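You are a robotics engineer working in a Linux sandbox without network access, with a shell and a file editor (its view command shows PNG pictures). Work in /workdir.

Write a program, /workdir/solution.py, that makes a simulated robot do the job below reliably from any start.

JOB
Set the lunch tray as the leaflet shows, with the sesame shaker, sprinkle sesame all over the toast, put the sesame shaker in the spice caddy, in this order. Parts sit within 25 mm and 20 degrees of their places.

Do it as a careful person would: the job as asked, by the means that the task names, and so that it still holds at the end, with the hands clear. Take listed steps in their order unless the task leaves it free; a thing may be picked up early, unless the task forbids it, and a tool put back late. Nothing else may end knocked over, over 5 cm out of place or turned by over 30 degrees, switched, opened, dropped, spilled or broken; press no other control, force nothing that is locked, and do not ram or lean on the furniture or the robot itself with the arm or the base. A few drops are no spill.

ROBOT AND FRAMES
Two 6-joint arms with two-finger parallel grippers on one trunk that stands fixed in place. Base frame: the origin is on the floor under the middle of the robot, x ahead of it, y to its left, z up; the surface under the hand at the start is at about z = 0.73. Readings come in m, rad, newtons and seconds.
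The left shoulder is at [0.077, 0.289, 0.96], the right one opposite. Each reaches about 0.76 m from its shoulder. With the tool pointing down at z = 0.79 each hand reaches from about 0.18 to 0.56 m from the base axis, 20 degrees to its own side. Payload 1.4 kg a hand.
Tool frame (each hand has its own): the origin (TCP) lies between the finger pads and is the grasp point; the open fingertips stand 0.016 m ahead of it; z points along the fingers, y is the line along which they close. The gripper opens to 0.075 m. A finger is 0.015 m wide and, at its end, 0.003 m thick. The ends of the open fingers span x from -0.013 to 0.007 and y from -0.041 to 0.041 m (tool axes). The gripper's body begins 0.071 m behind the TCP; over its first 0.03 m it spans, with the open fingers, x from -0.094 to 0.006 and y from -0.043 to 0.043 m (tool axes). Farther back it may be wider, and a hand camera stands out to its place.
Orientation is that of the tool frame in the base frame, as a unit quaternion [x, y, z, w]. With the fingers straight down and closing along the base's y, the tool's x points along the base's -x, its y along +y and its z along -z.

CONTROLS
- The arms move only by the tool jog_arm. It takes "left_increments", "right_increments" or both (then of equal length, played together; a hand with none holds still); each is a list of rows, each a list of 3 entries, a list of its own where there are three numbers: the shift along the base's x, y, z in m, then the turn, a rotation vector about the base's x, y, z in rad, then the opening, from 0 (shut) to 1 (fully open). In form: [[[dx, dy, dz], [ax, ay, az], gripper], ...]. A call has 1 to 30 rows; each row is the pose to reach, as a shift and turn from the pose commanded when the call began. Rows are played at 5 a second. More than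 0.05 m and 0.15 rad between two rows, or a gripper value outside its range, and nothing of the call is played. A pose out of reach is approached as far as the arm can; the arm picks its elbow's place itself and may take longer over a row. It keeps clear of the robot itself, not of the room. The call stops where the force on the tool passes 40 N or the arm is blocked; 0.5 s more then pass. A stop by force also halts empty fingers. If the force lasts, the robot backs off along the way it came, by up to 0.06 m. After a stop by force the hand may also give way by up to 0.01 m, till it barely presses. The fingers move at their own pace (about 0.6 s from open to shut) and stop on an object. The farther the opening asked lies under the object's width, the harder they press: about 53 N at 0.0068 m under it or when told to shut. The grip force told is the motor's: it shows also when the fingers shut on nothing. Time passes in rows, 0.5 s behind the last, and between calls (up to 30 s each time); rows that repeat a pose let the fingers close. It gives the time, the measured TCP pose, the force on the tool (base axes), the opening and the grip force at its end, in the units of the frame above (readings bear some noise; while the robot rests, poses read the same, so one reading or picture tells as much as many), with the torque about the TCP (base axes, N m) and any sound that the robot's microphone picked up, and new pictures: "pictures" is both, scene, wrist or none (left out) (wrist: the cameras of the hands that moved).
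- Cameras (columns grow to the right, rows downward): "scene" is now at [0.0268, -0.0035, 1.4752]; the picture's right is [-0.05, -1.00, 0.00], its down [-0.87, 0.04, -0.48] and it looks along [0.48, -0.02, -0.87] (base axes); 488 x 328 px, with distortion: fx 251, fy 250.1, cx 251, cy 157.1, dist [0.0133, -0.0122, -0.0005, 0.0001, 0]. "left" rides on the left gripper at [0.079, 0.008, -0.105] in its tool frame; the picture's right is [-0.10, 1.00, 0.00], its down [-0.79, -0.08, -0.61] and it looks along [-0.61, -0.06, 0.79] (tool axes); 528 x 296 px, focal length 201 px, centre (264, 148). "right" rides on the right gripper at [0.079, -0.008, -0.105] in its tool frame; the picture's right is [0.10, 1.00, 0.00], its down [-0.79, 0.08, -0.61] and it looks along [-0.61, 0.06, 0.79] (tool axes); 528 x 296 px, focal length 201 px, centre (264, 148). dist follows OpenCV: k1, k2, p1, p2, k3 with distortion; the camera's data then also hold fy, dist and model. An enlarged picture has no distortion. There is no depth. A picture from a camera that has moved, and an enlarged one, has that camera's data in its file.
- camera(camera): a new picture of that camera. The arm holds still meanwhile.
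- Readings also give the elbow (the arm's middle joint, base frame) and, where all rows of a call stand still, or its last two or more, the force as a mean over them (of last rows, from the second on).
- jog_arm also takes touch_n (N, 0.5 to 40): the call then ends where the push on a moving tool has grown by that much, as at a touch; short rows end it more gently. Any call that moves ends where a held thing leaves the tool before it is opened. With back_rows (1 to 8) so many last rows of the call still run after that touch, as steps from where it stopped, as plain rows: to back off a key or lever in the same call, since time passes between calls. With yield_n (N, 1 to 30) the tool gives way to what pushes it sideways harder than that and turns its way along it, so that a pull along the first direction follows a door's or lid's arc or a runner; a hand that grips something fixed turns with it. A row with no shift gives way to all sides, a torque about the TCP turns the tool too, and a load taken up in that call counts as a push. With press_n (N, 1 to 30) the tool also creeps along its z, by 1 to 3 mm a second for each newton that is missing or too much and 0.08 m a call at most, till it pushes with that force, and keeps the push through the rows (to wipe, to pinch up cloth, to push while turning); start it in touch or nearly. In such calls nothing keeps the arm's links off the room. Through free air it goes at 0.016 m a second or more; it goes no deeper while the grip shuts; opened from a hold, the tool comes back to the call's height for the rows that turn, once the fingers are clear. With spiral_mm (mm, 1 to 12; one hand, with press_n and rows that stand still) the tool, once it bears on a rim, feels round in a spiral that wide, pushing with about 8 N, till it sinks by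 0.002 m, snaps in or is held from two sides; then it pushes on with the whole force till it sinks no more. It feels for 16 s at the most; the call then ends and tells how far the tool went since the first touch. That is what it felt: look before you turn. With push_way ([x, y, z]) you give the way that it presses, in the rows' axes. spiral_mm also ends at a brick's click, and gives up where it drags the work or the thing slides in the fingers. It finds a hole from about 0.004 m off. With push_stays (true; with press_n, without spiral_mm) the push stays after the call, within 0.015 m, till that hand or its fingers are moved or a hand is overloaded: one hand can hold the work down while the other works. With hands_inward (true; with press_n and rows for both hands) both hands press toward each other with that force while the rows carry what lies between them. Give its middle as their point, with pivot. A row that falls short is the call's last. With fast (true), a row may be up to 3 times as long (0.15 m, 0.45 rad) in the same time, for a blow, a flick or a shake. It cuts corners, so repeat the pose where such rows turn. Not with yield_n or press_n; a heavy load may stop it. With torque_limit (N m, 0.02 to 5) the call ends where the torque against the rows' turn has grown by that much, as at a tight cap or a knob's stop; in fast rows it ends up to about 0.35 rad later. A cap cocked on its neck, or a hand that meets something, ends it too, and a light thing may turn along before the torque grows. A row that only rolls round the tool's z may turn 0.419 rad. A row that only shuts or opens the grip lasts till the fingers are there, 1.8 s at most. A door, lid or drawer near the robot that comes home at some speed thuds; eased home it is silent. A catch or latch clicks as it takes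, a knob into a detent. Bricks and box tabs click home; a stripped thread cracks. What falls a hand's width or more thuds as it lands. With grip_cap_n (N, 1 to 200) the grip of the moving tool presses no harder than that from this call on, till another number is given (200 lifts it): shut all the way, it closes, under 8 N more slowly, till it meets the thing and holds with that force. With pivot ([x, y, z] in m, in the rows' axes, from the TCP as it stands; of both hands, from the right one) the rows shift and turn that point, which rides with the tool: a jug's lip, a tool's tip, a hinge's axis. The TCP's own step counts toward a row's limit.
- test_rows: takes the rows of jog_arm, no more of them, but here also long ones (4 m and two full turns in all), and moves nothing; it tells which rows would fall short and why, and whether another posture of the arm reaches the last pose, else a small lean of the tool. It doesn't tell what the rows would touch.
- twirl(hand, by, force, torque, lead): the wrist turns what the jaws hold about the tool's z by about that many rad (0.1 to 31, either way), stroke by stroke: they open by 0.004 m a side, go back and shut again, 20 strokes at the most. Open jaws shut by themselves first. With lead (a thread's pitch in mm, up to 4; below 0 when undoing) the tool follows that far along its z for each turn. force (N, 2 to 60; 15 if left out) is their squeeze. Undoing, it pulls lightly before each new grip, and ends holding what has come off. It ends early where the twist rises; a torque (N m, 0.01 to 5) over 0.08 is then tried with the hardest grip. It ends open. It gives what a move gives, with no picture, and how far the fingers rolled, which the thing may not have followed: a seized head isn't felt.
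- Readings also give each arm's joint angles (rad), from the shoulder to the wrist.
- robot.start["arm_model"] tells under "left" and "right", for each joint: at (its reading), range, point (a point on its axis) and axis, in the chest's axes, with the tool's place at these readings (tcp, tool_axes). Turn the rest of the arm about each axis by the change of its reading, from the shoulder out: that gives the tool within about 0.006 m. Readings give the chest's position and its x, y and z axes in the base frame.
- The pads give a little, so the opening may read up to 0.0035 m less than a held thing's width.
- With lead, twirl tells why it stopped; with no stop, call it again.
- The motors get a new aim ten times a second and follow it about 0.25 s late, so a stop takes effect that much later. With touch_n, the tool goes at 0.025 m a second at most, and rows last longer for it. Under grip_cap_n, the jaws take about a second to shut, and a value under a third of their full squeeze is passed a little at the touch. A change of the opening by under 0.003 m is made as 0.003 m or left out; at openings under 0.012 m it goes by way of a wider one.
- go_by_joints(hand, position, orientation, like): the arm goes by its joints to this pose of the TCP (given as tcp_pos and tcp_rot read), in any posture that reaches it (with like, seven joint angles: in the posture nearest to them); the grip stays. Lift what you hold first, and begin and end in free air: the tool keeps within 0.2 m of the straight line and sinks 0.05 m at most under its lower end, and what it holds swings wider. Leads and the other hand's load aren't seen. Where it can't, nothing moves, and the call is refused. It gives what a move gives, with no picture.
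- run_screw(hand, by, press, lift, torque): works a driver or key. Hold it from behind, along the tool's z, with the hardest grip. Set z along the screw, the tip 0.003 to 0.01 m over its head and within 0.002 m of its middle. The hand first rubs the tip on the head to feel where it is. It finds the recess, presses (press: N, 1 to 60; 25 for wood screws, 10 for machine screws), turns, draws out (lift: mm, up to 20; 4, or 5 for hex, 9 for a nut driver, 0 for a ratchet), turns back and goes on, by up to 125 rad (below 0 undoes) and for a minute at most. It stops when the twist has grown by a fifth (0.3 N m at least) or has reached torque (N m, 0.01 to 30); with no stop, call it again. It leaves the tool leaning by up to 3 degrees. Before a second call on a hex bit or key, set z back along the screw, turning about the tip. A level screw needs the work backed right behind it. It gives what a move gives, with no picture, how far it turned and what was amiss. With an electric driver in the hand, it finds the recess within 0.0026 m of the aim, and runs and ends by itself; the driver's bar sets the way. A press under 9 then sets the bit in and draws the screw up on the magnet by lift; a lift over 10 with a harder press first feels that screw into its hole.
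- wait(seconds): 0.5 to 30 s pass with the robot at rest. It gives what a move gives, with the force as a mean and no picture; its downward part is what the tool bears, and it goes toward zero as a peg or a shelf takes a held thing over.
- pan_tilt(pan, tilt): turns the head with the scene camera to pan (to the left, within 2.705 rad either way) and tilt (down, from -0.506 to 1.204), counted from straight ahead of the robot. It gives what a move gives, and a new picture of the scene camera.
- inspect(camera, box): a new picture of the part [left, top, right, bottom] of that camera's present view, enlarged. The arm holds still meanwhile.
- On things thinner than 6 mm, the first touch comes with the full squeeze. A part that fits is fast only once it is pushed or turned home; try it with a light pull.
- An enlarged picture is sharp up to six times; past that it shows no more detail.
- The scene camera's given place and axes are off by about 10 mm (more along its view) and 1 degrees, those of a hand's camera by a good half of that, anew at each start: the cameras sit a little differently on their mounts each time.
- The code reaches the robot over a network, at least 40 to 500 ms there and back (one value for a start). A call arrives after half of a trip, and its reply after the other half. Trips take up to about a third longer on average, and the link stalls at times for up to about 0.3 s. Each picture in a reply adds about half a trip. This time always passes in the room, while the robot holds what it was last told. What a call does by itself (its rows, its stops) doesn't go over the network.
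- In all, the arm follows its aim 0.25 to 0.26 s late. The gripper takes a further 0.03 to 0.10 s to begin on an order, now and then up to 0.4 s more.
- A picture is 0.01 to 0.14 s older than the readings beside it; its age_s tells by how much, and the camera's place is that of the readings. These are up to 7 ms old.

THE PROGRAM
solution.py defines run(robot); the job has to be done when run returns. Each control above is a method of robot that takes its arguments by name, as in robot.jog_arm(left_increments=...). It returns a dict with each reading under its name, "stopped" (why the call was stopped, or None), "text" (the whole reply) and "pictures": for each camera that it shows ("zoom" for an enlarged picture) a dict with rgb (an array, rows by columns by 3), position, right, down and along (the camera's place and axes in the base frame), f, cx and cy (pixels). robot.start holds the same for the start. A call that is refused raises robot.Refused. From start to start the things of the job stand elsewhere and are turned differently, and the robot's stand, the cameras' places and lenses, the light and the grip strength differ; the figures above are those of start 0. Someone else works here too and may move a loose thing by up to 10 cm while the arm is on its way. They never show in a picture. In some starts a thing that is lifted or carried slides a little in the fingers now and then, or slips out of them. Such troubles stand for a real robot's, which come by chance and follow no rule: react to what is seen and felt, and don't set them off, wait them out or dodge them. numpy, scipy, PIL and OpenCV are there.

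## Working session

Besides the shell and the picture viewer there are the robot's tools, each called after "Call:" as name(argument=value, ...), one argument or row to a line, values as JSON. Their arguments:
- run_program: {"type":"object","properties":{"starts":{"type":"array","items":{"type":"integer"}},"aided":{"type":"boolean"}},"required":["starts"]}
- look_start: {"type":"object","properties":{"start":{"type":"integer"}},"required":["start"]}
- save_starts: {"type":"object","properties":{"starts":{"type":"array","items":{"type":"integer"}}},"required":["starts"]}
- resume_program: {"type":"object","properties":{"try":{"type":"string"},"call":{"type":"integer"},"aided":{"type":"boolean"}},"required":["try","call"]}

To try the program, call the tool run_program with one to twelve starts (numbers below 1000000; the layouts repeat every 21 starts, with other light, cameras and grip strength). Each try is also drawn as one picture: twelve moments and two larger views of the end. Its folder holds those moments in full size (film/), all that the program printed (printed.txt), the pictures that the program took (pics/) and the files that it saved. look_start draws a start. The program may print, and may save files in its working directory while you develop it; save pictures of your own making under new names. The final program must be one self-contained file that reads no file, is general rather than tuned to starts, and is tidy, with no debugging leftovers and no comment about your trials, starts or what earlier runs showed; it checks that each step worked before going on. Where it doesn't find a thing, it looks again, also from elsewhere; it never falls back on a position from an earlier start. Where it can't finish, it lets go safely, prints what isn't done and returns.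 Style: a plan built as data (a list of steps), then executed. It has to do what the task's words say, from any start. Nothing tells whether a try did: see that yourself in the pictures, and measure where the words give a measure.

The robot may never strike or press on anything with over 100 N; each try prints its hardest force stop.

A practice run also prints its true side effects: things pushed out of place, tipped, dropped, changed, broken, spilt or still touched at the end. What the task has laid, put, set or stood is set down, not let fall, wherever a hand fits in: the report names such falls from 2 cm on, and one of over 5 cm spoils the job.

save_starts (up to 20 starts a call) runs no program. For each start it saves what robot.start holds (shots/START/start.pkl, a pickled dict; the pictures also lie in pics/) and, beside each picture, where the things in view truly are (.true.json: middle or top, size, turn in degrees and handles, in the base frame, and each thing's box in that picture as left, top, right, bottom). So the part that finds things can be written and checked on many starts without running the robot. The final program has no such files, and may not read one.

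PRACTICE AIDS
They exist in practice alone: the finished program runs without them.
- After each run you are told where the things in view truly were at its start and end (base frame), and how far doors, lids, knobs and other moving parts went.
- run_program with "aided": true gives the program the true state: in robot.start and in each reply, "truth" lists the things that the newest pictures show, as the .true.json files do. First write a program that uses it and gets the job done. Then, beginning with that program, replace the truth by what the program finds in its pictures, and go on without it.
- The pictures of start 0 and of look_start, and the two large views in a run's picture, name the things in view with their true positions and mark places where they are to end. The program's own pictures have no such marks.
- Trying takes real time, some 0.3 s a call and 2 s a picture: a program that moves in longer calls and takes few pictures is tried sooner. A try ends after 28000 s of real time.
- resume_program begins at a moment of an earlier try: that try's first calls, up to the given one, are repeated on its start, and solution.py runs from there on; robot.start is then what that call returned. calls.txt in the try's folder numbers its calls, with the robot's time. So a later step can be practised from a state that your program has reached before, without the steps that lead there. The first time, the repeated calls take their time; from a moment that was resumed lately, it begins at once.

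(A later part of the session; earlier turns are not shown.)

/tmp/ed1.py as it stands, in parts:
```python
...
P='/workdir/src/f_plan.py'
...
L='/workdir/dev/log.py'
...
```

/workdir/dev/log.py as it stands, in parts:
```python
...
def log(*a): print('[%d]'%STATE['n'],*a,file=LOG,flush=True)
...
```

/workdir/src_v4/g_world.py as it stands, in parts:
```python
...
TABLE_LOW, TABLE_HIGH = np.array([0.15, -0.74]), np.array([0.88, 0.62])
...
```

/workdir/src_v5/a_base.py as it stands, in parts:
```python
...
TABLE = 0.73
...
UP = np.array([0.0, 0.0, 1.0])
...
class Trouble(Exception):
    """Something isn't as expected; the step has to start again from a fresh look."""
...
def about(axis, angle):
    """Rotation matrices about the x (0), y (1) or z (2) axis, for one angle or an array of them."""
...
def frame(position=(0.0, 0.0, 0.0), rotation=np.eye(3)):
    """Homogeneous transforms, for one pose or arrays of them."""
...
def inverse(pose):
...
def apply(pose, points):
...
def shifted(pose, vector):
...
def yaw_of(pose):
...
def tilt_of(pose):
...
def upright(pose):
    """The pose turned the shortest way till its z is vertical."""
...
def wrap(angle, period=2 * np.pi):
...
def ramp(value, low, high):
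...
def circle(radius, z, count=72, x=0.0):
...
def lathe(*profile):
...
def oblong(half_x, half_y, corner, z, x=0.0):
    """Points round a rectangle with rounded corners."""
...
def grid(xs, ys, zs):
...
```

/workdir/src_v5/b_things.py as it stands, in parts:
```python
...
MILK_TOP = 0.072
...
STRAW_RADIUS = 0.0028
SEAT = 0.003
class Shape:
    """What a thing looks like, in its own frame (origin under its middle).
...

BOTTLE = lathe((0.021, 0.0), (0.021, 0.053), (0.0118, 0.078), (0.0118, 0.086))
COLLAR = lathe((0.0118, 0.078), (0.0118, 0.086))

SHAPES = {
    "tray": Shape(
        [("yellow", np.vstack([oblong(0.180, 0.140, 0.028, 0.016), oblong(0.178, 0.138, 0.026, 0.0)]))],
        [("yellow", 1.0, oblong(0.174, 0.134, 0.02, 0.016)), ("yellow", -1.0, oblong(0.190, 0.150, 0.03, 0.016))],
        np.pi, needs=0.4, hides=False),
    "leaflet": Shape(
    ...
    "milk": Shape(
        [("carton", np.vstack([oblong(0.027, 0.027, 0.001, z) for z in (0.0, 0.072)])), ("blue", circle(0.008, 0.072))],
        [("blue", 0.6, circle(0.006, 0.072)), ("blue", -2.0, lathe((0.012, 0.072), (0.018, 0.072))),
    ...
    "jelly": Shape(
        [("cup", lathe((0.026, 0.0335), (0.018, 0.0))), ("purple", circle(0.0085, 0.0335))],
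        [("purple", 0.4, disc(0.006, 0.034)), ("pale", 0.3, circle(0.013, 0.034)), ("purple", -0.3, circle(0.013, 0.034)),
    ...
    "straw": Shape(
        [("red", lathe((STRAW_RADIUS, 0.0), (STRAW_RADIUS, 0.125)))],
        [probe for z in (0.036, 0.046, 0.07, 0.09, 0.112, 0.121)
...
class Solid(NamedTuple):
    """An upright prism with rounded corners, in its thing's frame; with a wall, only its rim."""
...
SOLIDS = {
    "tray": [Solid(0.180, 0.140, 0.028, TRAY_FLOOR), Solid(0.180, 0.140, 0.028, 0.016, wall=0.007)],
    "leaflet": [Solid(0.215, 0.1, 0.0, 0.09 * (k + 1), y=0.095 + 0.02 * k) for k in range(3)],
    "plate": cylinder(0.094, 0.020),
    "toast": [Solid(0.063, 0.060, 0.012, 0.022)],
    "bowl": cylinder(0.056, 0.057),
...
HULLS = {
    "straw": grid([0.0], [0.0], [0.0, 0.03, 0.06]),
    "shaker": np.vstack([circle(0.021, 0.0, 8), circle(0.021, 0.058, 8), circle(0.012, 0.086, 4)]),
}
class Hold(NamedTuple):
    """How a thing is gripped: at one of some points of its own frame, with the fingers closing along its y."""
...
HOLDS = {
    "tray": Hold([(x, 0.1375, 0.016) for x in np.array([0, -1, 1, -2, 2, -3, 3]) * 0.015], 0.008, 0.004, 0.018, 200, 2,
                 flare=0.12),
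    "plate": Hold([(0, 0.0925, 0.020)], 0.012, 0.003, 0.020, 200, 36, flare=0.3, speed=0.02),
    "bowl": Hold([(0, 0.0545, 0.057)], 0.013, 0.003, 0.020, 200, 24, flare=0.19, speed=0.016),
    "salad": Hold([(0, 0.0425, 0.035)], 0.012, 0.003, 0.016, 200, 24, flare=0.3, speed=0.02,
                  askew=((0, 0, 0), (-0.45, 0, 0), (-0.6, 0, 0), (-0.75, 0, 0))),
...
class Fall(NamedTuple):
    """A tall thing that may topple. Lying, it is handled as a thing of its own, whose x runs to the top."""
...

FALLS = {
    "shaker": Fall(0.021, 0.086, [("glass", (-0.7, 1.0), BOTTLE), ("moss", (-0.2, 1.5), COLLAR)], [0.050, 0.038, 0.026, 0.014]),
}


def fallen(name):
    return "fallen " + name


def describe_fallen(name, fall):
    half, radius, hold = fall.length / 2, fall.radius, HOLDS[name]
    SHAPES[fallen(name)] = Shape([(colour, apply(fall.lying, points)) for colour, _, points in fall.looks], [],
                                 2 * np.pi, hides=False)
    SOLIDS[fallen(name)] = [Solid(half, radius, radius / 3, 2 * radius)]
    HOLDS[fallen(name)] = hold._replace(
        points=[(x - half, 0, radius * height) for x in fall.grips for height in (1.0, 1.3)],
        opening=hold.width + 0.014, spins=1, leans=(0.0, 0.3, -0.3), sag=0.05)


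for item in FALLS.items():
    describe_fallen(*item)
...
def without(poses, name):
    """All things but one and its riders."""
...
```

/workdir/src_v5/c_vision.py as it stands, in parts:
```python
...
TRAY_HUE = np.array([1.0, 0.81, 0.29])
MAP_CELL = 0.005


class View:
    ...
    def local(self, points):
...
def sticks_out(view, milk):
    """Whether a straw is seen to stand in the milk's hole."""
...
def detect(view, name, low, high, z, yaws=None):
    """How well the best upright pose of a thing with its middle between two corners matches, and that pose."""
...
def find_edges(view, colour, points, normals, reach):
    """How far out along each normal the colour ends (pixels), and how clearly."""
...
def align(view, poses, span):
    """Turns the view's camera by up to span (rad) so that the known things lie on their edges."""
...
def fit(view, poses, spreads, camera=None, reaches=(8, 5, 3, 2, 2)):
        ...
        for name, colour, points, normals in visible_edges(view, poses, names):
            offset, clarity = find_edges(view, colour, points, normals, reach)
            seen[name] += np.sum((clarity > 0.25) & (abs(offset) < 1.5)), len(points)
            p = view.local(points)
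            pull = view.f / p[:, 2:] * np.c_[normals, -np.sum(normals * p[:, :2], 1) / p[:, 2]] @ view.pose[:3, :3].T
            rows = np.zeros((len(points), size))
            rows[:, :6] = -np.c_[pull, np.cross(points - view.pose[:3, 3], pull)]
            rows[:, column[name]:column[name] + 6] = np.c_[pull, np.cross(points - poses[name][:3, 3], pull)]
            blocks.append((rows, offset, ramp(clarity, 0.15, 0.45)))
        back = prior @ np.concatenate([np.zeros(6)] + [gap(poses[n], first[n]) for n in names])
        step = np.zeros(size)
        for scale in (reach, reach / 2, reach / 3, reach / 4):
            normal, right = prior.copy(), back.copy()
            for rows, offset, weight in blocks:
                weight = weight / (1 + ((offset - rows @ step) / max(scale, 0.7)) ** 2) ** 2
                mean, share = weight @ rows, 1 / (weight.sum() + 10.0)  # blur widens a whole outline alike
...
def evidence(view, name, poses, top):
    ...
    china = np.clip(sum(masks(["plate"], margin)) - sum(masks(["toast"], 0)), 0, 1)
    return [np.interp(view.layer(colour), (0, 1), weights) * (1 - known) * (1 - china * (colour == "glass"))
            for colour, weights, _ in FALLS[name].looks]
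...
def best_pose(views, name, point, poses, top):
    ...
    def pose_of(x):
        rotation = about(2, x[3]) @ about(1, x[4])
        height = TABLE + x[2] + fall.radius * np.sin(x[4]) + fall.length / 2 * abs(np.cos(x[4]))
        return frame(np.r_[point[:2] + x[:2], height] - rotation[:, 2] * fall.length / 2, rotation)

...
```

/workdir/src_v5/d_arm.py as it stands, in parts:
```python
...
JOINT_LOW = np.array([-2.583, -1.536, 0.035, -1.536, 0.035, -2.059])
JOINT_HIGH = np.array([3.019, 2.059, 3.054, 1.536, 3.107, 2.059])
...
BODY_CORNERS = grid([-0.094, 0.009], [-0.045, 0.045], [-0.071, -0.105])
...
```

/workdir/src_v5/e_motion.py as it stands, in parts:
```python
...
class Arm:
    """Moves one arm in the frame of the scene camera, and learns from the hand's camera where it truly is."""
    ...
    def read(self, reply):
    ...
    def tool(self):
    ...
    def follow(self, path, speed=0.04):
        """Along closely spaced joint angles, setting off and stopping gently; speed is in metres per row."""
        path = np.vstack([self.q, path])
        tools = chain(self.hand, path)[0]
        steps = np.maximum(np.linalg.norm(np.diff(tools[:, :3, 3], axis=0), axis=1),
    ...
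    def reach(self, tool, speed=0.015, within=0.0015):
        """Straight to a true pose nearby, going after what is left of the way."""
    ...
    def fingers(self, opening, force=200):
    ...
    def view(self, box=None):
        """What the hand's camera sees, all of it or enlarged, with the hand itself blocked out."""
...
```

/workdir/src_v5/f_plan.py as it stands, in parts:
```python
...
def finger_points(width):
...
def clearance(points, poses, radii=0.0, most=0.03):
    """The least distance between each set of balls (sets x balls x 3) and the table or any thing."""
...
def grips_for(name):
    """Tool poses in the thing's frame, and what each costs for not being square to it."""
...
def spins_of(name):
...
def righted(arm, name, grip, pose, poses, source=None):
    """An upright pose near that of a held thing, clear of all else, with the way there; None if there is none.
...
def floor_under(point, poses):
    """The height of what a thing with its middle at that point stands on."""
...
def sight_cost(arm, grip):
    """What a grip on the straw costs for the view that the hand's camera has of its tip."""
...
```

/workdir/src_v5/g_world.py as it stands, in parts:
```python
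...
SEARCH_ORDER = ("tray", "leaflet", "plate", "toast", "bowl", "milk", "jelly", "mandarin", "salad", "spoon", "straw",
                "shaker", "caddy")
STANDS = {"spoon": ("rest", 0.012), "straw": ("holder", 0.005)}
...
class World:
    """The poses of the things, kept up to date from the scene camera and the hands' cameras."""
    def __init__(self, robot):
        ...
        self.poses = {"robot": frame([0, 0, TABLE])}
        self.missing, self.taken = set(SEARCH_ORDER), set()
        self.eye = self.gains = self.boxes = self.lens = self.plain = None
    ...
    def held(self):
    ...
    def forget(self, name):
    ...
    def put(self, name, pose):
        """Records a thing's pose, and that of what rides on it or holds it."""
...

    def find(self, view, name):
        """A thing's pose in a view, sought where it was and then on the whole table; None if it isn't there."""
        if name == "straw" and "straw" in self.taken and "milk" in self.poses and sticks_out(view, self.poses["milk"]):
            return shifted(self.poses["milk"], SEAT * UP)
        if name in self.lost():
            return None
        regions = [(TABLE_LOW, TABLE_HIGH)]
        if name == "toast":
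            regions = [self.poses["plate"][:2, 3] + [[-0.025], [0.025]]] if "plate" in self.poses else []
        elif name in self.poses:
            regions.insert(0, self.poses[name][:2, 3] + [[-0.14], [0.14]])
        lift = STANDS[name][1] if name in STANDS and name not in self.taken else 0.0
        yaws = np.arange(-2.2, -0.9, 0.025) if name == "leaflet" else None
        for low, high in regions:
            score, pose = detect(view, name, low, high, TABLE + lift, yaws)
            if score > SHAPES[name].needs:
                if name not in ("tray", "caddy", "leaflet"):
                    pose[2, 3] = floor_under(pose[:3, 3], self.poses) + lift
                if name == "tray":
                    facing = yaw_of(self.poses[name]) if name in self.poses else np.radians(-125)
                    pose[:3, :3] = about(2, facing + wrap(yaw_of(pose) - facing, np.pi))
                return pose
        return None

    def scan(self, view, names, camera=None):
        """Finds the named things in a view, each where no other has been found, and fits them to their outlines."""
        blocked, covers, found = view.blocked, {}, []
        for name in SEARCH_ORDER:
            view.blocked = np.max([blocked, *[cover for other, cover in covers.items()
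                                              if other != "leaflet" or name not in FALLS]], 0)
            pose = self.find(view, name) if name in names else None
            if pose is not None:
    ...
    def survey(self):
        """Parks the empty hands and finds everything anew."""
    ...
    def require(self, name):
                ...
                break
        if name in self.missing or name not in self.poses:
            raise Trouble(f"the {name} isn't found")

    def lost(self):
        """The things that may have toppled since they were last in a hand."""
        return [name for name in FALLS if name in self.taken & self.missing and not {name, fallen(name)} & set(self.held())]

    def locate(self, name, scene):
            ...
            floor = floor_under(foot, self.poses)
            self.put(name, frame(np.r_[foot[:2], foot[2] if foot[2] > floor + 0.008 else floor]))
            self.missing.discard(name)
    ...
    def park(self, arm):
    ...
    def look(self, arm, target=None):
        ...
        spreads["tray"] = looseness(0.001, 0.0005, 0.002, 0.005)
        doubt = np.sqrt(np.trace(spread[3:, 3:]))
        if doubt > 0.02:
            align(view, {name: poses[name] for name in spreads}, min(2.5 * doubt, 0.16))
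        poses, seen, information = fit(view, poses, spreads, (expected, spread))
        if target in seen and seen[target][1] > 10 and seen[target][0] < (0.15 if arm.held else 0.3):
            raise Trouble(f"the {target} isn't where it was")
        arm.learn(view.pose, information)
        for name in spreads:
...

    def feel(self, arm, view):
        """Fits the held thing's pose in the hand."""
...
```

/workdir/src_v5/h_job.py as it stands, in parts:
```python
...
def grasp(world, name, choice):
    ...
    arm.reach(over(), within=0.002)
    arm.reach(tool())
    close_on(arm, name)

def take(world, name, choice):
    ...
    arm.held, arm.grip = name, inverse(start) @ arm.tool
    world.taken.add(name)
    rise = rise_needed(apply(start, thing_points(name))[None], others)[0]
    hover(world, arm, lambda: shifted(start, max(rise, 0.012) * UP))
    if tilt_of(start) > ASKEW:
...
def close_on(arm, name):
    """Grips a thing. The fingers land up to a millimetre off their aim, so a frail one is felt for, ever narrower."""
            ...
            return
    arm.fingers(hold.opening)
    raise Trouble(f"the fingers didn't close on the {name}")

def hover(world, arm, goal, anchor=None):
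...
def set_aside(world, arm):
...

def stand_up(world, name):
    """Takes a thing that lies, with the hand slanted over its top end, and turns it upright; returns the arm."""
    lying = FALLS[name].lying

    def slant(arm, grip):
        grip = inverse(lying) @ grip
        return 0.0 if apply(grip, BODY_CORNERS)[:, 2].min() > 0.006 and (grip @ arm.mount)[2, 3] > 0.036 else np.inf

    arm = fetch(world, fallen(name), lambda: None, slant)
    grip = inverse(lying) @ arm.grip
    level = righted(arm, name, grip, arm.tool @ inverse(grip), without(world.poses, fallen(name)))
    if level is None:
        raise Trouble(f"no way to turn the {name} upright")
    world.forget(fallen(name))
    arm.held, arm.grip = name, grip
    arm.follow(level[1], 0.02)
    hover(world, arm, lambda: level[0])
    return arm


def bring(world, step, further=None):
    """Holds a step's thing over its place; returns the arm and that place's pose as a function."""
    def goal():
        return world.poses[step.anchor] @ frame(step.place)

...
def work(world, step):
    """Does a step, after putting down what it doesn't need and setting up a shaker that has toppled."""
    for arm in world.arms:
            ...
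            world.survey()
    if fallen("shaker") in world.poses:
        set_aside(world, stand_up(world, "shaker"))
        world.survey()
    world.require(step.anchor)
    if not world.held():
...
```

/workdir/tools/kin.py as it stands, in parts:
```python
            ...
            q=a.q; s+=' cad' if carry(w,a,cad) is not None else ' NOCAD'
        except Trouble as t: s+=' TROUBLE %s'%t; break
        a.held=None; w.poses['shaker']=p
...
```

```bash
cd /workdir; grep -E "look . [a-zA-Z]+ d" runs/048_start2/log.txt | head -40 | sed -E 's/(lea|toa|pla|bow|mil|jel|man|spo|cad|sha|str) [0-9.]+(\/[0-9]+)? //g' | cut -c1-190 | awk 'NR<8 || NR>14'| head -24; cd runs/048_start2;  python3 - <<'E'
import cv2,numpy as np
ims=[cv2.resize(cv2.imread(f'v{n:03d}.jpg'),None,fx=1.5,fy=1.5) for n in (94,96)]
cv2.imwrite('/tmp/a.png',np.hstack(ims))
E
```

```text
[13] look r None d [ 17   0   3 -16  17   3] tra 0.84/45 sal 0.96/51 | 
[15] look r None d [ 1  0 -1 -4  6 -3] tra 1.00/56 | 
[17] look r None d [ 1  0  0 -1 -4  4] tra 1.00/52 sal 0.84/19 | 
[21] look r plate d [ -1  -2  -2 -10   2   0] tra 0.97/34 | plate pos [335.5 276.5 730.3] tilt 0.0 TRUE [0.321, 0.273, 0.74] z0 0.73 tilt 0 yaw -90.0
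[23] look r plate d [ 0 -1  0 -3 -2  1] tra 1.00/22 | plate pos [336.1 276.5 730.3] tilt 0.1 TRUE [0.321, 0.273, 0.74] z0 0.73 tilt 0 yaw -90.0
[34] look r None d [-1  0 -1 -2  2  0] tra 0.85/53 | plate pos [344.2 278.3 744.8] tilt 0.7 TRUE [0.328, 0.273, 0.754] z0 0.743 tilt 0 yaw -93.0
[38] look r None d [0 0 0 0 0 0] tra 0.89/44 | plate pos [336.7 279.6 745. ] tilt 0.4 TRUE [0.321, 0.274, 0.752] z0 0.742 tilt 0 yaw -89.0
[77] look r tray d [ 0  0  0  0  0 -1] tra 0.96/24 sal 0.79/29 | bowl pos [ 366.3 -204.9  755.8] tilt 0.4 TRUE [0.349, -0.208, 0.784] z0 0.756 tilt 0 yaw -11.0
[94] look r salad d [ 1 -2  1  0 -5 -7] tra 0.45/22 sal 1.00/45 | salad pos [ 423.5 -386.3  730. ] tilt 0.0 TRUE [0.404, -0.391, 0.747] z0 0.73 tilt 0 yaw -92.0
[96] look r salad d [0 1 0 1 1 2] tra 0.44/18 sal 0.81/59 | salad pos [ 423.9 -386.6  729.9] tilt 0.0 TRUE [0.404, -0.391, 0.747] z0 0.73 tilt 0 yaw -92.0
[113] look r salad d [ 0 -1  0 -1 -2 -5] tra 0.38/24 sal 1.00/45 | salad pos [ 437.7 -378.6  730. ] tilt 0.0 TRUE [0.419, -0.383, 0.747] z0 0.73 tilt 0 yaw -86.0
[115] look r salad d [0 0 0 2 1 1] tra 0.47/19 sal 0.76/58 | salad pos [ 438.2 -378.9  729.9] tilt 0.0 TRUE [0.419, -0.383, 0.747] z0 0.73 tilt 0 yaw -86.0
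[122] look r None d [0 1 0 1 2 3] tra 0.47/17 sal 0.70/27 | salad pos [ 440.6 -376.7  742.2] tilt 1.1 TRUE [0.42, -0.38, 0.761] z0 0.741 tilt 2 yaw -80.0
[125] look r tray d [ 0 -1  0 -2  0 -1] tra 1.00/30 sal 0.79/28 | salad pos [ 474.1 -129.5  766.6] tilt 1.1 TRUE [0.455, -0.134, 0.785] z0 0.766 tilt 1 yaw -83.0
[127] look r tray d [ 0  0  0 -1  1  0] tra 1.00/23 sal 0.79/28 | salad pos [ 475.9 -126.7  764.7] tilt 0.3 TRUE [0.456, -0.131, 0.783] z0 0.765 tilt 0 yaw -83.0
[141] look r milk d [-1  0 -2  1  5  0] | milk pos [ 426.9 -493.5  730.1] tilt 0.0 TRUE [0.406, -0.497, 0.766] z0 0.73 tilt 0 yaw -64.0
[145] look r milk d [ 0  0 -1  2  1  0] | milk pos [ 426.9 -494.1  730.2] tilt 0.0 TRUE [0.406, -0.497, 0.766] z0 0.73 tilt 0 yaw -64.0
[154] look r None d [-1  1 -1  2  5  2] | milk pos [ 428.2 -494.5  743.5] tilt 0.2 TRUE [0.408, -0.497, 0.777] z0 0.741 tilt 0 yaw -63.0
[157] look r tray d [ 0  0  0  1 -1 -1] tra 1.00/23 | milk pos [ 477.6 -237.4  761.3] tilt 0.6 TRUE [0.459, -0.243, 0.797] z0 0.761 tilt 0 yaw -92.0
[160] look r tray d [0 0 0 1 0 0] tra 0.97/36 | milk pos [ 478.5 -236.4  760.8] tilt 0.4 TRUE [0.46, -0.241, 0.796] z0 0.759 tilt 1 yaw -92.0
[176] look r straw d [ 0 -1  0 -3  0 -2] tra 0.46/26 sal 0.38/8 | straw pos [ 600.  -331.7  735. ] tilt 0.0 TRUE [0.579, -0.337, 0.797] z0 0.735 tilt 0 yaw -78.0
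[180] look r straw d [0 0 0 0 1 0] tra 0.36/25 | straw pos [ 600.1 -331.5  735. ] tilt 0.0 TRUE [0.579, -0.337, 0.797] z0 0.735 tilt 0 yaw -78.0
[250] look r None d [ 0  0  0  0 -1  1] tra 0.24/21 | straw pos [ 602.6 -327.1  777.8] tilt 2.1 TRUE [0.582, -0.339, 0.839] z0 0.777 tilt 3 yaw -86.0
[254] look r None d [0 0 0 1 1 1] tra 0.26/19 | straw pos [ 605.9 -335.1  777.9] tilt 2.3 TRUE [0.585, -0.341, 0.842] z0 0.779 tilt 2 yaw -86.0
```

View /tmp/a.png

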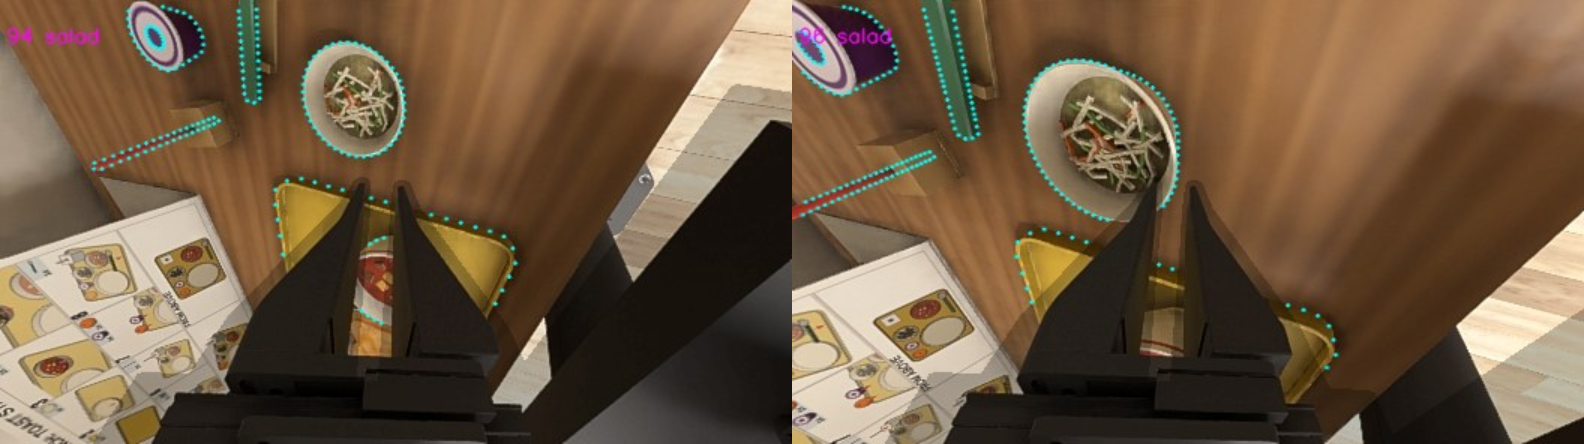

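```bash
cd /workdir/runs; python3 - <<'E'
import cv2,numpy as np,re,glob
ims=[]
for r in ('048_start2','048_start7','048_start11','048_start14','048_start17','048_start3'):
    ns=[int(re.match(r'\[(\d+)',l).group(1)) for l in open(r+'/log.txt') if re.search(r'look . milk d',l)]
    ims.append(cv2.imread(f'{r}/v{ns[1]:03d}.jpg')[0:180,150:380])
cv2.imwrite('/tmp/a.png',cv2.resize(np.vstack([np.hstack(ims[:3]),np.hstack(ims[3:])]),None,fx=2,fy=2))
E
cd /workdir; grep -l '"dist"' shots/*/pics/*left.json shots/*/pics/*right.json 2>/dev/null | wc -l; cat shots/2/pics/*right.json | head -c 600
```

```text
0
{"position": [0.2157, -0.2718, 1.0764], "right": [-0.106, 0.9944, 0.0079], "down": [0.7836, 0.0787, 0.6163], "along": [0.6122, 0.0716, -0.7874], "f": 201.1, "cx": 264.0, "cy": 148.0, "age_s": 0.045}
```

View /tmp/a.png

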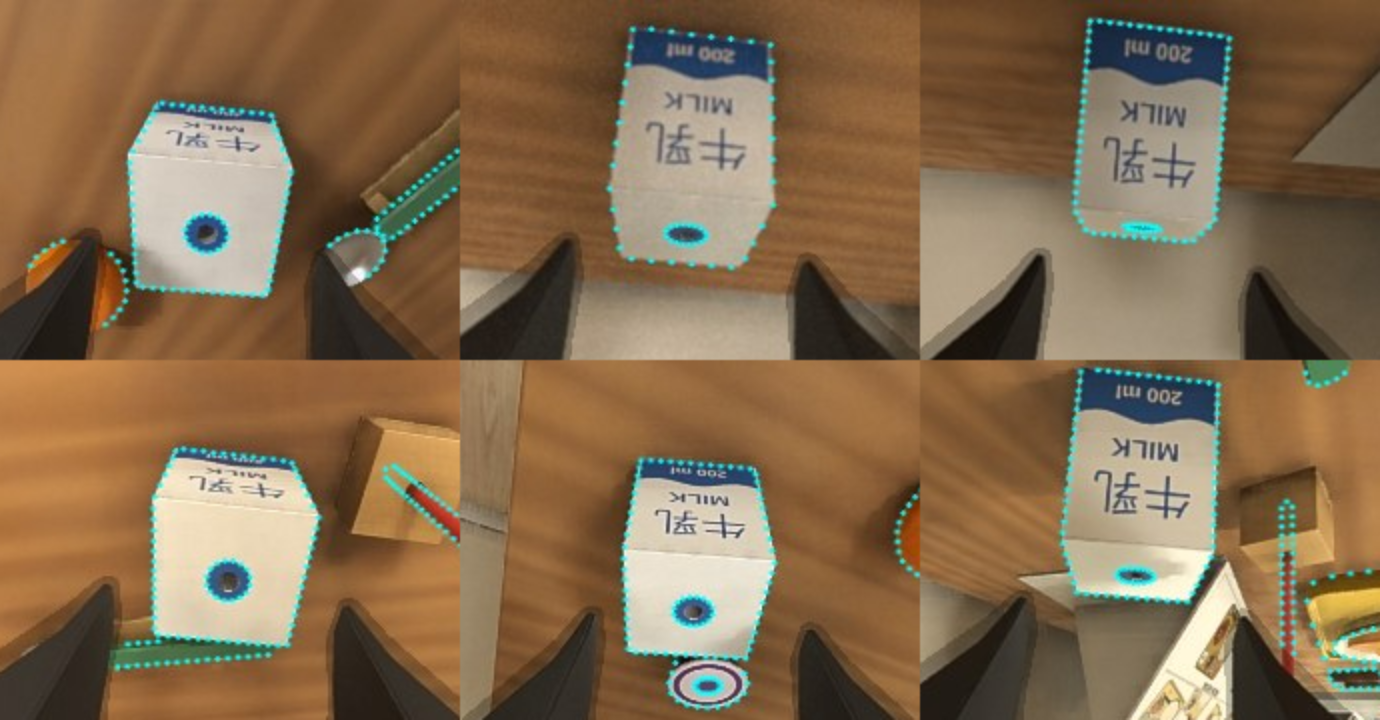

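```bash
cd /workdir; python3 - <<'E'
exec(open('tools/sub.py').read())
# things
sub('b_things.py','''COLLAR = lathe((0.0118, 0.078), (0.0118, 0.086))
''','''COLLAR = lathe((0.0118, 0.078), (0.0118, 0.086))
CUP = lathe((0.026, 0.0335), (0.018, 0.0))
TUBE = lathe((STRAW_RADIUS, 0.0), (STRAW_RADIUS, 0.125))
''')
sub('b_things.py','''BOTTLE = lathe(''','''def carton(top):
    return np.vstack([oblong(0.027, 0.027, 0.001, z) for z in (0.0, top)])


BOTTLE = lathe(''')
sub('b_things.py','''[("carton", np.vstack([oblong(0.027, 0.027, 0.001, z) for z in (0.0, 0.072)])), ("blue"''','''[("carton", carton(MILK_TOP)), ("blue"''')
sub('b_things.py','''[("cup", lathe((0.026, 0.0335), (0.018, 0.0))), (''','''[("cup", CUP), (''')
sub('b_things.py','''[("red", lathe((STRAW_RADIUS, 0.0), (STRAW_RADIUS, 0.125)))],''','''[("red", TUBE)],''')
sub('b_things.py','Hold([(0, 0.0425, 0.035)], 0.012, 0.003, 0.016,','Hold([(0, 0.0415, 0.035)], 0.012, 0.003, 0.019,')
between('b_things.py','FALLS = {','def fallen(name)','''FALLS = {
    "milk": Fall(0.027, MILK_TOP, [("carton", (-0.7, 1.0), carton(MILK_TOP)), ("blue", (-0.1, 0.7), carton(0.02))],
                 [0.046, 0.036, 0.026]),
    "straw": Fall(0.003, 0.125, [("red", (-0.4, 1.0), TUBE)], [0.078, 0.072, 0.084]),
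    "jelly": Fall(0.022, 0.034, [("cup", (-0.7, 1.0), CUP), ("pale", (-0.05, 0.7), circle(0.026, 0.0335))], [0.031]),
    "shaker": Fall(0.021, 0.086, [("glass", (-0.7, 1.0), BOTTLE), ("moss", (-0.2, 1.5), COLLAR)],
                   [0.050, 0.038, 0.026, 0.014]),
}


''')
between('b_things.py','def describe_fallen','for item in FALLS','''def describe_fallen(name, fall):
    half, radius, hold = fall.length / 2, fall.radius, HOLDS[name]
    SHAPES[fallen(name)] = Shape([(colour, apply(fall.lying, points)) for colour, _, points in fall.looks], [],
                                 2 * np.pi, hides=False)
    SOLIDS[fallen(name)] = [Solid(half, radius, radius / 3, 2 * radius)]
    hold = hold._replace(points=[(x - half, 0, radius * height) for x in fall.grips for height in (1.0, 1.3)],
                         opening=min(hold.opening, hold.width + 0.02), spins=1, leans=(0.0, 0.3, -0.3), sag=0.05)
    HOLDS[fallen(name)] = hold._replace(depth=0.0045, spins=2, leans=(0.0,)) if hold.frail else hold


''')
sub('b_things.py','opening=min(hold.opening, hold.width + 0.02)','opening=min(hold.opening, hold.width + 0.018)')
# vision
sub('c_vision.py','''(1 - china * (colour == "glass"))''','''(1 - china * (colour not in ("red", "blue", "moss")))''')
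sub('c_vision.py','''        height = TABLE + x[2] + fall.radius * np.sin(x[4]) + fall.length / 2 * abs(np.cos(x[4]))
        return frame(np.r_[point[:2] + x[:2], height] - rotation[:, 2] * fall.length / 2, rotation)''','''        foot = point[:2] + x[:2] - rotation[:2, 2] * fall.length / 2
        return frame(np.r_[foot, TABLE + x[2] - np.min(sights[0][2] @ rotation[2])], rotation)''')
sub('c_vision.py','''            offset, clarity = find_edges(view, colour, points, normals, reach)
            seen[name] += np.sum((clarity > 0.25) & (abs(offset) < 1.5)), len(points)
            p = view.local(points)
            pull = view.f / p[:, 2:] * np.c_[normals, -np.sum(normals * p[:, :2], 1) / p[:, 2]] @ view.pose[:3, :3].T
''','''            p = view.local(points)
            scale = np.clip(NEAR / p[:, 2:], 1, 3)
            offset, clarity = find_edges(view, colour, points, normals * scale, reach)
            seen[name] += np.sum((clarity > 0.25) & (abs(offset) < 1.5)), len(points)
            pull = np.c_[normals, -np.sum(normals * p[:, :2], 1) / p[:, 2]] @ view.pose[:3, :3].T
            pull *= view.f / p[:, 2:] / scale
''')
sub('c_vision.py','''        for scale in (reach, reach / 2, reach / 3, reach / 4):''','''        for tolerance in (reach, reach / 2, reach / 3, reach / 4):''')
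sub('c_vision.py','max(scale, 0.7)','max(tolerance, 0.7)')
sub('c_vision.py','MAP_CELL = 0.005\n','MAP_CELL = 0.005\nNEAR = 0.13  # edges that are nearer to a camera are measured in steps of more than a pixel\n')
# motion
sub('e_motion.py','''        path = np.vstack([self.q, path])
''','''        path = np.vstack([self.q, np.clip(path, JOINT_LOW + 0.02, JOINT_HIGH - 0.02)])
''')
# world
sub('g_world.py','if other != "leaflet" or name not in FALLS]','if other != "leaflet" or name not in HULLS]') if 0 else None
s=open('src/g_world.py').read()
between('g_world.py','    def find(self, view, name):','    def scan(','''    def find(self, view, name):
        """A thing's upright pose in a view, sought where it was and then on the whole table; None if it isn't there."""
        if name == "straw" and "straw" in self.taken and "milk" in self.poses and sticks_out(view, self.poses["milk"]):
            return shifted(self.poses["milk"], SEAT * UP)
        stand, lift = STANDS.get(name, (None, 0.0))
        regions = [self.square(name, 0.14), (TABLE_LOW, TABLE_HIGH)]
        if name == "toast":
            regions = [self.square("plate", 0.025)]
        elif name == "straw" and name in self.taken:
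            regions = [self.square(stand, 0.02)]
        elif name in self.taken and name in self.lost():
            regions = []
        yaws = np.arange(-2.2, -0.9, 0.025) if name == "leaflet" else None
        for low, high in filter(None, regions):
            score, pose = detect(view, name, low, high, TABLE + lift, yaws)
            if score > SHAPES[name].needs:
                if stand and name in self.taken and np.linalg.norm((pose - self.poses[stand])[:2, 3]) > 0.03:
                    lift = 0.0
                if name not in ("tray", "caddy", "leaflet"):
                    pose[2, 3] = floor_under(pose[:3, 3], self.poses) + lift
                if name == "tray":
                    facing = yaw_of(self.poses[name]) if name in self.poses else np.radians(-125)
                    pose[:3, :3] = about(2, facing + wrap(yaw_of(pose) - facing, np.pi))
                return pose
        return None

    def square(self, name, half):
        """Two corners of a square round a thing's last known place, if it has one."""
        return (self.poses[name][:2, 3] - half, self.poses[name][:2, 3] + half) if name in self.poses else None

''')
sub('g_world.py','''        """The things that may have toppled since they were last in a hand."""
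        return [name for name in FALLS if name in self.taken & self.missing and not {name, fallen(name)} & set(self.held())]''','''        """The missing things that may have toppled."""
        return [name for name in FALLS if name in self.missing and not {name, fallen(name)} & set(self.held())]''')
sub('g_world.py','''            self.put(name, frame(np.r_[foot[:2], foot[2] if foot[2] > floor + 0.008 else floor]))''','''            self.put(name, frame(np.r_[foot[:2], foot[2] if foot[2] > floor + 0.008 else floor], upright(pose)[:3, :3]))''')
sub('g_world.py','''        if name in self.missing or name not in self.poses:
            raise''','''        if (name in self.missing or name not in self.poses) and fallen(name) not in self.poses:
            raise''')
sub('g_world.py','''        if target in seen and seen[target][1] > 10 and seen[target][0] < (0.15 if arm.held else 0.3):
            raise Trouble(f"the {target} isn't where it was")
''','''        if target in seen and seen[target][1] > 10 and seen[target][0] < (0.15 if arm.held else 0.3):
            self.doubt(target)
''')
sub('g_world.py','''    def feel(self, arm, view):''','''    def doubt(self, name):
        """Breaks a step off because a thing isn't seen, unless it has been found there again since the last time."""
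        place = self.poses[name][:3, 3]
        if np.linalg.norm(place - self.doubted.get(name, 0.0)) > 0.008:
            self.doubted[name] = place
            raise Trouble(f"the {name} isn't where it was")

    def feel(self, arm, view):''')
sub('g_world.py','''        doubt = np.sqrt(np.trace(spread[3:, 3:]))
        if doubt > 0.02:
            align(view, {name: poses[name] for name in spreads}, min(2.5 * doubt, 0.16))''','''        unsure = np.sqrt(np.trace(spread[3:, 3:]))
        if unsure > 0.02:
            align(view, {name: poses[name] for name in spreads}, min(2.5 * unsure, 0.16))''')
sub('g_world.py','self.missing, self.taken = set(SEARCH_ORDER), set()','self.missing, self.taken, self.doubted = set(SEARCH_ORDER), set(), {}')
# job
sub('h_job.py','''    arm.reach(tool())
    close_on(arm, name)''','''    world.taken.add(name)
    arm.reach(tool())
    close_on(arm, name)''')
sub('h_job.py','''    world.taken.add(name)
    rise =''','''    rise =''')
sub('h_job.py','''            return
    arm.fingers(hold.opening)''','''            return
        if arm.width < hold.width - 0.0009 and arm.squeeze < 0.2:
            break
    arm.fingers(hold.opening)''')
between('h_job.py','def stand_up(world, name):','def bring(','''def stand_up(world, name):
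    """Takes a thing that lies, with the hand slanted over its top end, and turns it upright; returns the arm."""
    lying = FALLS[name].lying

    def slant(arm, grip):
        grip = inverse(lying) @ grip
        if name == "straw":
            return sight_cost(arm, grip)
        return 0.0 if apply(grip, BODY_CORNERS)[:, 2].min() > 0.006 and (grip @ arm.mount)[2, 3] > 0.036 else np.inf

    arm = fetch(world, fallen(name), lambda: None, slant)
    grip = max(inverse(lying) @ spins_of(fallen(name)) @ arm.grip, key=tilt_of)
    level = righted(arm, name, grip, arm.tool @ inverse(grip), without(world.poses, fallen(name)))
    if level is None:
        raise Trouble(f"no way to turn the {name} upright")
    world.forget(fallen(name))
    arm.held, arm.grip = name, grip
    arm.follow(level[1], 0.02)
    hover(world, arm, lambda: level[0])
    world.missing.discard(name)
    return arm


''')
sub('h_job.py','''    if fallen("shaker") in world.poses:
        set_aside(world, stand_up(world, "shaker"))
        world.survey()
''','''    if fallen(step.thing) in world.poses:
        arm = stand_up(world, step.thing)
        if step.thing != "straw":
            set_aside(world, arm)
            world.survey()
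''')
sub('h_job.py','and setting up a shaker that has toppled.','and setting its thing up if that has toppled.')
E
sed -n '/def scan/,/def in_sight/p' src/g_world.py; grep -n "def sight_cost" -A6 src/f_plan.py
```

```text
    def scan(self, view, names, camera=None):
        """Finds the named things in a view, each where no other has been found, and fits them to their outlines."""
        blocked, covers, found = view.blocked, {}, []
        for name in SEARCH_ORDER:
            view.blocked = np.max([blocked, *[cover for other, cover in covers.items()
                                              if other != "leaflet" or name not in FALLS]], 0)
            pose = self.find(view, name) if name in names else None
            if pose is not None:
                self.put(name, pose)
                found.append(name)
            if (pose is not None or name not in names and name in self.poses) and name not in ("tray", "plate", "shaker"):
                body = "plate" if name == "toast" else name
                covers[name] = view.mask(apply(self.poses[body], SHAPES[body].points))
        view.blocked = blocked
        spreads = {name: looseness(0.008, 0, 0, 0.1 * bool(SHAPES[name].period)) for name in found if name in self.shaped()}
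        if spreads:
            poses, _, _ = fit(view, self.shaped(), spreads, camera)
            for name in spreads:
                self.put(name, poses[name])
        gone = {name for name in names if name not in self.poses or self.in_sight(view, name)}
        self.missing = (self.missing | gone) - set(found)

    def in_sight(self, view, name):
357:def sight_cost(arm, grip):
358-    """What a grip on the straw costs for the view that the hand's camera has of its tip."""
359-    camera = grip @ arm.mount
360-    tip = inverse(camera)[:3, 3]
361-    return (np.linalg.norm(camera[:2, 3]) / camera[2, 3]) ** 2 if -0.68 < tip[1] / tip[2] < -0.2 else np.inf
362-
363-
```

```bash
cd /workdir; python3 - <<'E'
exec(open('tools/sub.py').read())
sub('g_world.py','if other != "leaflet" or name not in FALLS]','if other != "leaflet" or name not in ("straw", "shaker")]')
E
cat > tools/fal.py <<'E'
__name__='x'
exec(open('/workdir/tools/kin.py').read())
Arm.fingers=lambda s,o,f=200: None
World.survey=lambda w: [w.park(a) for a in w.arms if not a.held]
World.prepare=lambda w,a: None
def close_on(a,n): a.width=HOLDS[n].width; OUT.append('%s:%s%.0f'%(n[:10],a.hand[0],180-np.degrees(tilt_of(a.tool))))
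name=sys.argv[1]
for i in map(int,sys.argv[2:]):
  for rep in range(int(os.environ.get('REP',2))):
    rng=np.random.default_rng(i*10+rep); P,arms=setup(i,1.0,i); w=world_for(i,i); L=w.poses; w.arms=arms
    for a in arms: a.calibrated=True
    w.doubted={}
    step=[s for s in PLAN if s.thing==name][-1]; k=PLAN.index(step)
    for s in PLAN[:k]:
        if s.thing!='tray': P[s.thing]=L[s.thing]
    P['toast']=L['toast']; P['tray']=L['tray']; a0=P.pop(name)[:3,3]; b0=(P[step.anchor]@frame(step.place))[:3,3]; w.poses=P; f=fallen(name)
    for _ in range(500):
        p=a0+rng.uniform()*(b0-a0)+rng.normal(size=3)*0.04; p[2]=floor_under(p,P); pose=frame(p,about(2,rng.uniform(0,6.28)))
        pts=grid(np.linspace(-1,1,12)*FALLS[name].length/2,[0],[FALLS[name].radius+0.001])
        if clearance(apply(pose,pts)[None],P,FALLS[name].radius)[0]>-0.0001: break
    P[f]=pose; OUT=[]; t0=time.time(); w.survey()
    try:
        arm=stand_up(w,name)
        if name=='straw': bring(w,step,sight_cost); OUT.append('at milk tilt %.0f'%(180-np.degrees(tilt_of(arm.tool))))
        else: set_aside(w,arm)
        r='OK'
    except Trouble as t: r='TROUBLE %s'%t
    print(i,'(%.2f %.2f %.3f) %4.0f'%(*p,np.degrees(yaw_of(pose))),' '.join(OUT),r,'%.0fs'%(time.time()-t0),flush=True)
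E
(timeout 550 python3 tools/fal.py straw 0 1 2 3 4 5 6 7 8 9 > /tmp/k1.txt 2>&1 & timeout 550 python3 tools/fal.py jelly 0 1 2 3 4 5 6 7 > /tmp/k2.txt 2>&1; wait); cat /tmp/k1.txt /tmp/k2.txt
```

```text
0 (0.54 -0.24 0.730)  -97 fallen str:r12 fallen str:r41 TROUBLE no way to carry the straw 2s
0 (0.54 -0.18 0.730)   10  TROUBLE no grip for the fallen straw 10s
1 (0.62 -0.18 0.730)  -16 milk:r0 fallen str:r33 fallen str:r41 TROUBLE no way to carry the straw 12s
1 (0.54 -0.16 0.730)   50 fallen str:r41 TROUBLE no way to carry the straw 0s
2 (0.59 -0.25 0.730)  147 salad:r17 fallen str:r41 TROUBLE no way to carry the straw 13s
2 (0.58 -0.22 0.730)  122 fallen str:r12 fallen str:r41 TROUBLE no way to carry the straw 1s
3 (0.54 -0.19 0.730)  -78 fallen str:r12 fallen str:r41 TROUBLE no way to carry the straw 2s
3 (0.45 -0.11 0.730)  153 fallen str:r33 TROUBLE no way to carry the straw 0s
4 (0.49 -0.29 0.730)   17 fallen str:r41 TROUBLE no way to carry the straw 0s
4 (0.50 -0.28 0.730)   59 fallen str:r41 TROUBLE no way to carry the straw 0s
5 (0.45 -0.20 0.730)  161 fallen str:r41 TROUBLE no way to carry the straw 0s
5 (0.50 -0.15 0.730)   34 fallen str:r41 TROUBLE no way to carry the straw 0s
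6 (0.59 -0.17 0.730)   -0 fallen str:r33 fallen str:r41 TROUBLE no way to carry the straw 2s
6 (0.63 -0.04 0.730)  -90  TROUBLE no grip for the fallen straw 6s
7 (0.48 -0.25 0.730) -109 fallen str:r24 TROUBLE no way to carry the straw 0s
7 (0.44 -0.31 0.730)   14 fallen str:r47 TROUBLE no way to carry the straw 0s
8 (0.50 -0.23 0.730) -149 fallen str:r41 TROUBLE no way to carry the straw 0s
8 (0.53 -0.19 0.730)   71  TROUBLE no grip for the fallen straw 12s
9 (0.55 -0.17 0.730) -110  TROUBLE no grip for the fallen straw 14s
9 (0.56 -0.27 0.730)  -60 fallen str:r12 at milk tilt 78 OK 0s
0 (0.44 -0.47 0.730)  152 fallen jel:r41 OK 1s
0 (0.51 -0.23 0.730)  112 fallen jel:r12 fallen jel:r41 OK 2s
1 (0.64 -0.29 0.730)  -16 fallen jel:r41 fallen jel:r41 OK 5s
1 (0.66 -0.28 0.730)   53 fallen jel:r52 fallen jel:r41 OK 8s
2 (0.61 -0.26 0.730)  147 milk:r24 fallen jel:r29 fallen jel:r41 OK 13s
2 (0.56 -0.20 0.730) -133 fallen jel:r44 OK 0s
3 (0.42 -0.41 0.730)  156 fallen jel:r41 OK 0s
3 (0.52 -0.47 0.730)  109 fallen jel:r47 OK 0s
4 (0.65 -0.41 0.730)  137 fallen jel:r29 fallen jel:r41 OK 2s
4 (0.61 -0.38 0.730)  -27 fallen jel:r29 fallen jel:r41 OK 4s
5 (0.51 -0.00 0.730)   96 fallen jel:r17 fallen jel:r41 OK 4s
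5 (0.60 -0.24 0.730) -166  TROUBLE no grip for the fallen jelly 9s
6 (0.51 -0.21 0.730)  -49 fallen jel:r0 fallen jel:r41 OK 2s
6 (0.55 -0.24 0.730)  156 fallen jel:r41 OK 0s
7 (0.29 -0.23 0.730)  -94 fallen jel:r41 OK 0s
7 (0.32 -0.34 0.730)   73 fallen jel:r0 fallen jel:l41 OK 2s
```

```bash
cd /workdir; cat > /tmp/g1.py <<'E'
exec(open('/workdir/tools/lay.py').read())
P,arms=setup(0); arm=arms[1]; f='fallen straw'; grips,costs=grips_for(f); lying=FALLS['straw'].lying
for g,c in zip(grips,costs):
    u=inverse(lying)@g; sc=sight_cost(arm,u)
    if np.isfinite(sc):
        pts=finger_points(0.024); low=(apply(g,pts)[:,2]+0.006*ramp(pts[:,2],-0.03,0)).min()
        cam=(u@arm.mount)[:3,3]
        if low>0.0 : print('theta %.0f'%(180-np.degrees(tilt_of(g))),'phi %.0f'%(180-np.degrees(tilt_of(u))),'tcp',u[:3,3]*1000,'cam',cam*1000,'sight %.1f'%sc,'low %.1f'%(low*1000),'cost %.2f'%c)
E
python3 /tmp/g1.py | sort -k18 -n | head -30
```

```text
theta 0 phi 90 tcp [-11.5   0.   71. ] cam [-116.3     -7.64    -9.104] sight 163.9 low 4.5 cost 0.06
theta 0 phi 90 tcp [-12.4   0.   71. ] cam [-117.2     -7.64    -9.104] sight 166.4 low 5.4 cost 0.06
theta 47 phi 137 tcp [-10.8     0.     59.616] cam [-23.689  -7.64  -71.66 ] sight 0.1 low 4.5 cost 0.40
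theta 47 phi 137 tcp [-10.8     0.     65.616] cam [-23.689  -7.64  -65.66 ] sight 0.1 low 4.5 cost 0.34
theta 47 phi 137 tcp [-10.8     0.     71.616] cam [-23.689  -7.64  -59.66 ] sight 0.2 low 4.5 cost 0.40
theta 47 phi 137 tcp [-11.7     0.     59.616] cam [-24.589  -7.64  -71.66 ] sight 0.1 low 5.4 cost 0.40
theta 47 phi 137 tcp [-11.7     0.     65.616] cam [-24.589  -7.64  -65.66 ] sight 0.2 low 5.4 cost 0.35
theta 47 phi 137 tcp [-11.7     0.     71.616] cam [-24.589  -7.64  -59.66 ] sight 0.2 low 5.4 cost 0.40
theta 12 phi 102 tcp [-12.398   0.     73.695] cam [-98.253  -7.64  -26.447] sight 13.9 low 4.5 cost 0.02
theta 12 phi 102 tcp [-12.398   0.     67.695] cam [-98.253  -7.64  -32.447] sight 9.2 low 4.5 cost 0.08
theta 12 phi 102 tcp [-13.298   0.     67.695] cam [-99.153  -7.64  -32.447] sight 9.4 low 5.4 cost 0.08
theta 12 phi 78 tcp [-12.814   0.     74.348] cam [-131.978   -7.64    17.784] sight 55.3 low 4.5 cost 0.08
theta 12 phi 78 tcp [-13.714   0.     74.348] cam [-132.878   -7.64    17.784] sight 56.0 low 5.4 cost 0.08
theta 24 phi 114 tcp [-12.557   0.     70.579] cam [-75.715  -7.64  -45.226] sight 2.8 low 4.5 cost 0.09
theta 24 phi 66 tcp [-13.371   0.     83.594] cam [-141.691   -7.64    53.042] sight 7.2 low 4.5 cost 0.09
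theta 24 phi 114 tcp [-13.457   0.     70.579] cam [-76.615  -7.64  -45.226] sight 2.9 low 5.4 cost 0.10
theta 24 phi 66 tcp [-14.271   0.     83.594] cam [-142.591   -7.64    53.042] sight 7.2 low 5.4 cost 0.10
theta 24 phi 114 tcp [-12.557   0.     64.579] cam [-75.715  -7.64  -51.226] sight 2.2 low 4.5 cost 0.15
theta 24 phi 114 tcp [-12.557   0.     76.579] cam [-75.715  -7.64  -39.226] sight 3.8 low 4.5 cost 0.15
theta 24 phi 114 tcp [-13.457   0.     64.579] cam [-76.615  -7.64  -51.226] sight 2.3 low 5.4 cost 0.15
theta 24 phi 114 tcp [-13.457   0.     76.579] cam [-76.615  -7.64  -39.226] sight 3.9 low 5.4 cost 0.15
theta 24 phi 66 tcp [-13.371   0.     77.594] cam [-141.691   -7.64    47.042] sight 9.1 low 4.5 cost 0.15
theta 24 phi 66 tcp [-14.271   0.     77.594] cam [-142.591   -7.64    47.042] sight 9.2 low 5.4 cost 0.15
theta 33 phi 123 tcp [-12.187   0.     68.447] cam [-56.451  -7.64  -55.812] sight 1.0 low 4.5 cost 0.17
theta 33 phi 123 tcp [-13.087   0.     68.447] cam [-57.351  -7.64  -55.812] sight 1.1 low 5.4 cost 0.17
theta 33 phi 57 tcp [-13.276   0.     85.876] cam [-144.796   -7.64    75.773] sight 3.7 low 4.5 cost 0.17
theta 33 phi 57 tcp [-14.176   0.     85.876] cam [-145.696   -7.64    75.773] sight 3.7 low 5.4 cost 0.17
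theta 33 phi 123 tcp [-12.187   0.     62.447] cam [-56.451  -7.64  -61.812] sight 0.8 low 4.5 cost 0.23
theta 33 phi 123 tcp [-12.187   0.     74.447] cam [-56.451  -7.64  -49.812] sight 1.3 low 4.5 cost 0.23
theta 33 phi 123 tcp [-13.087   0.     62.447] cam [-57.351  -7.64  -61.812] sight 0.9 low 5.4 cost 0.23
```

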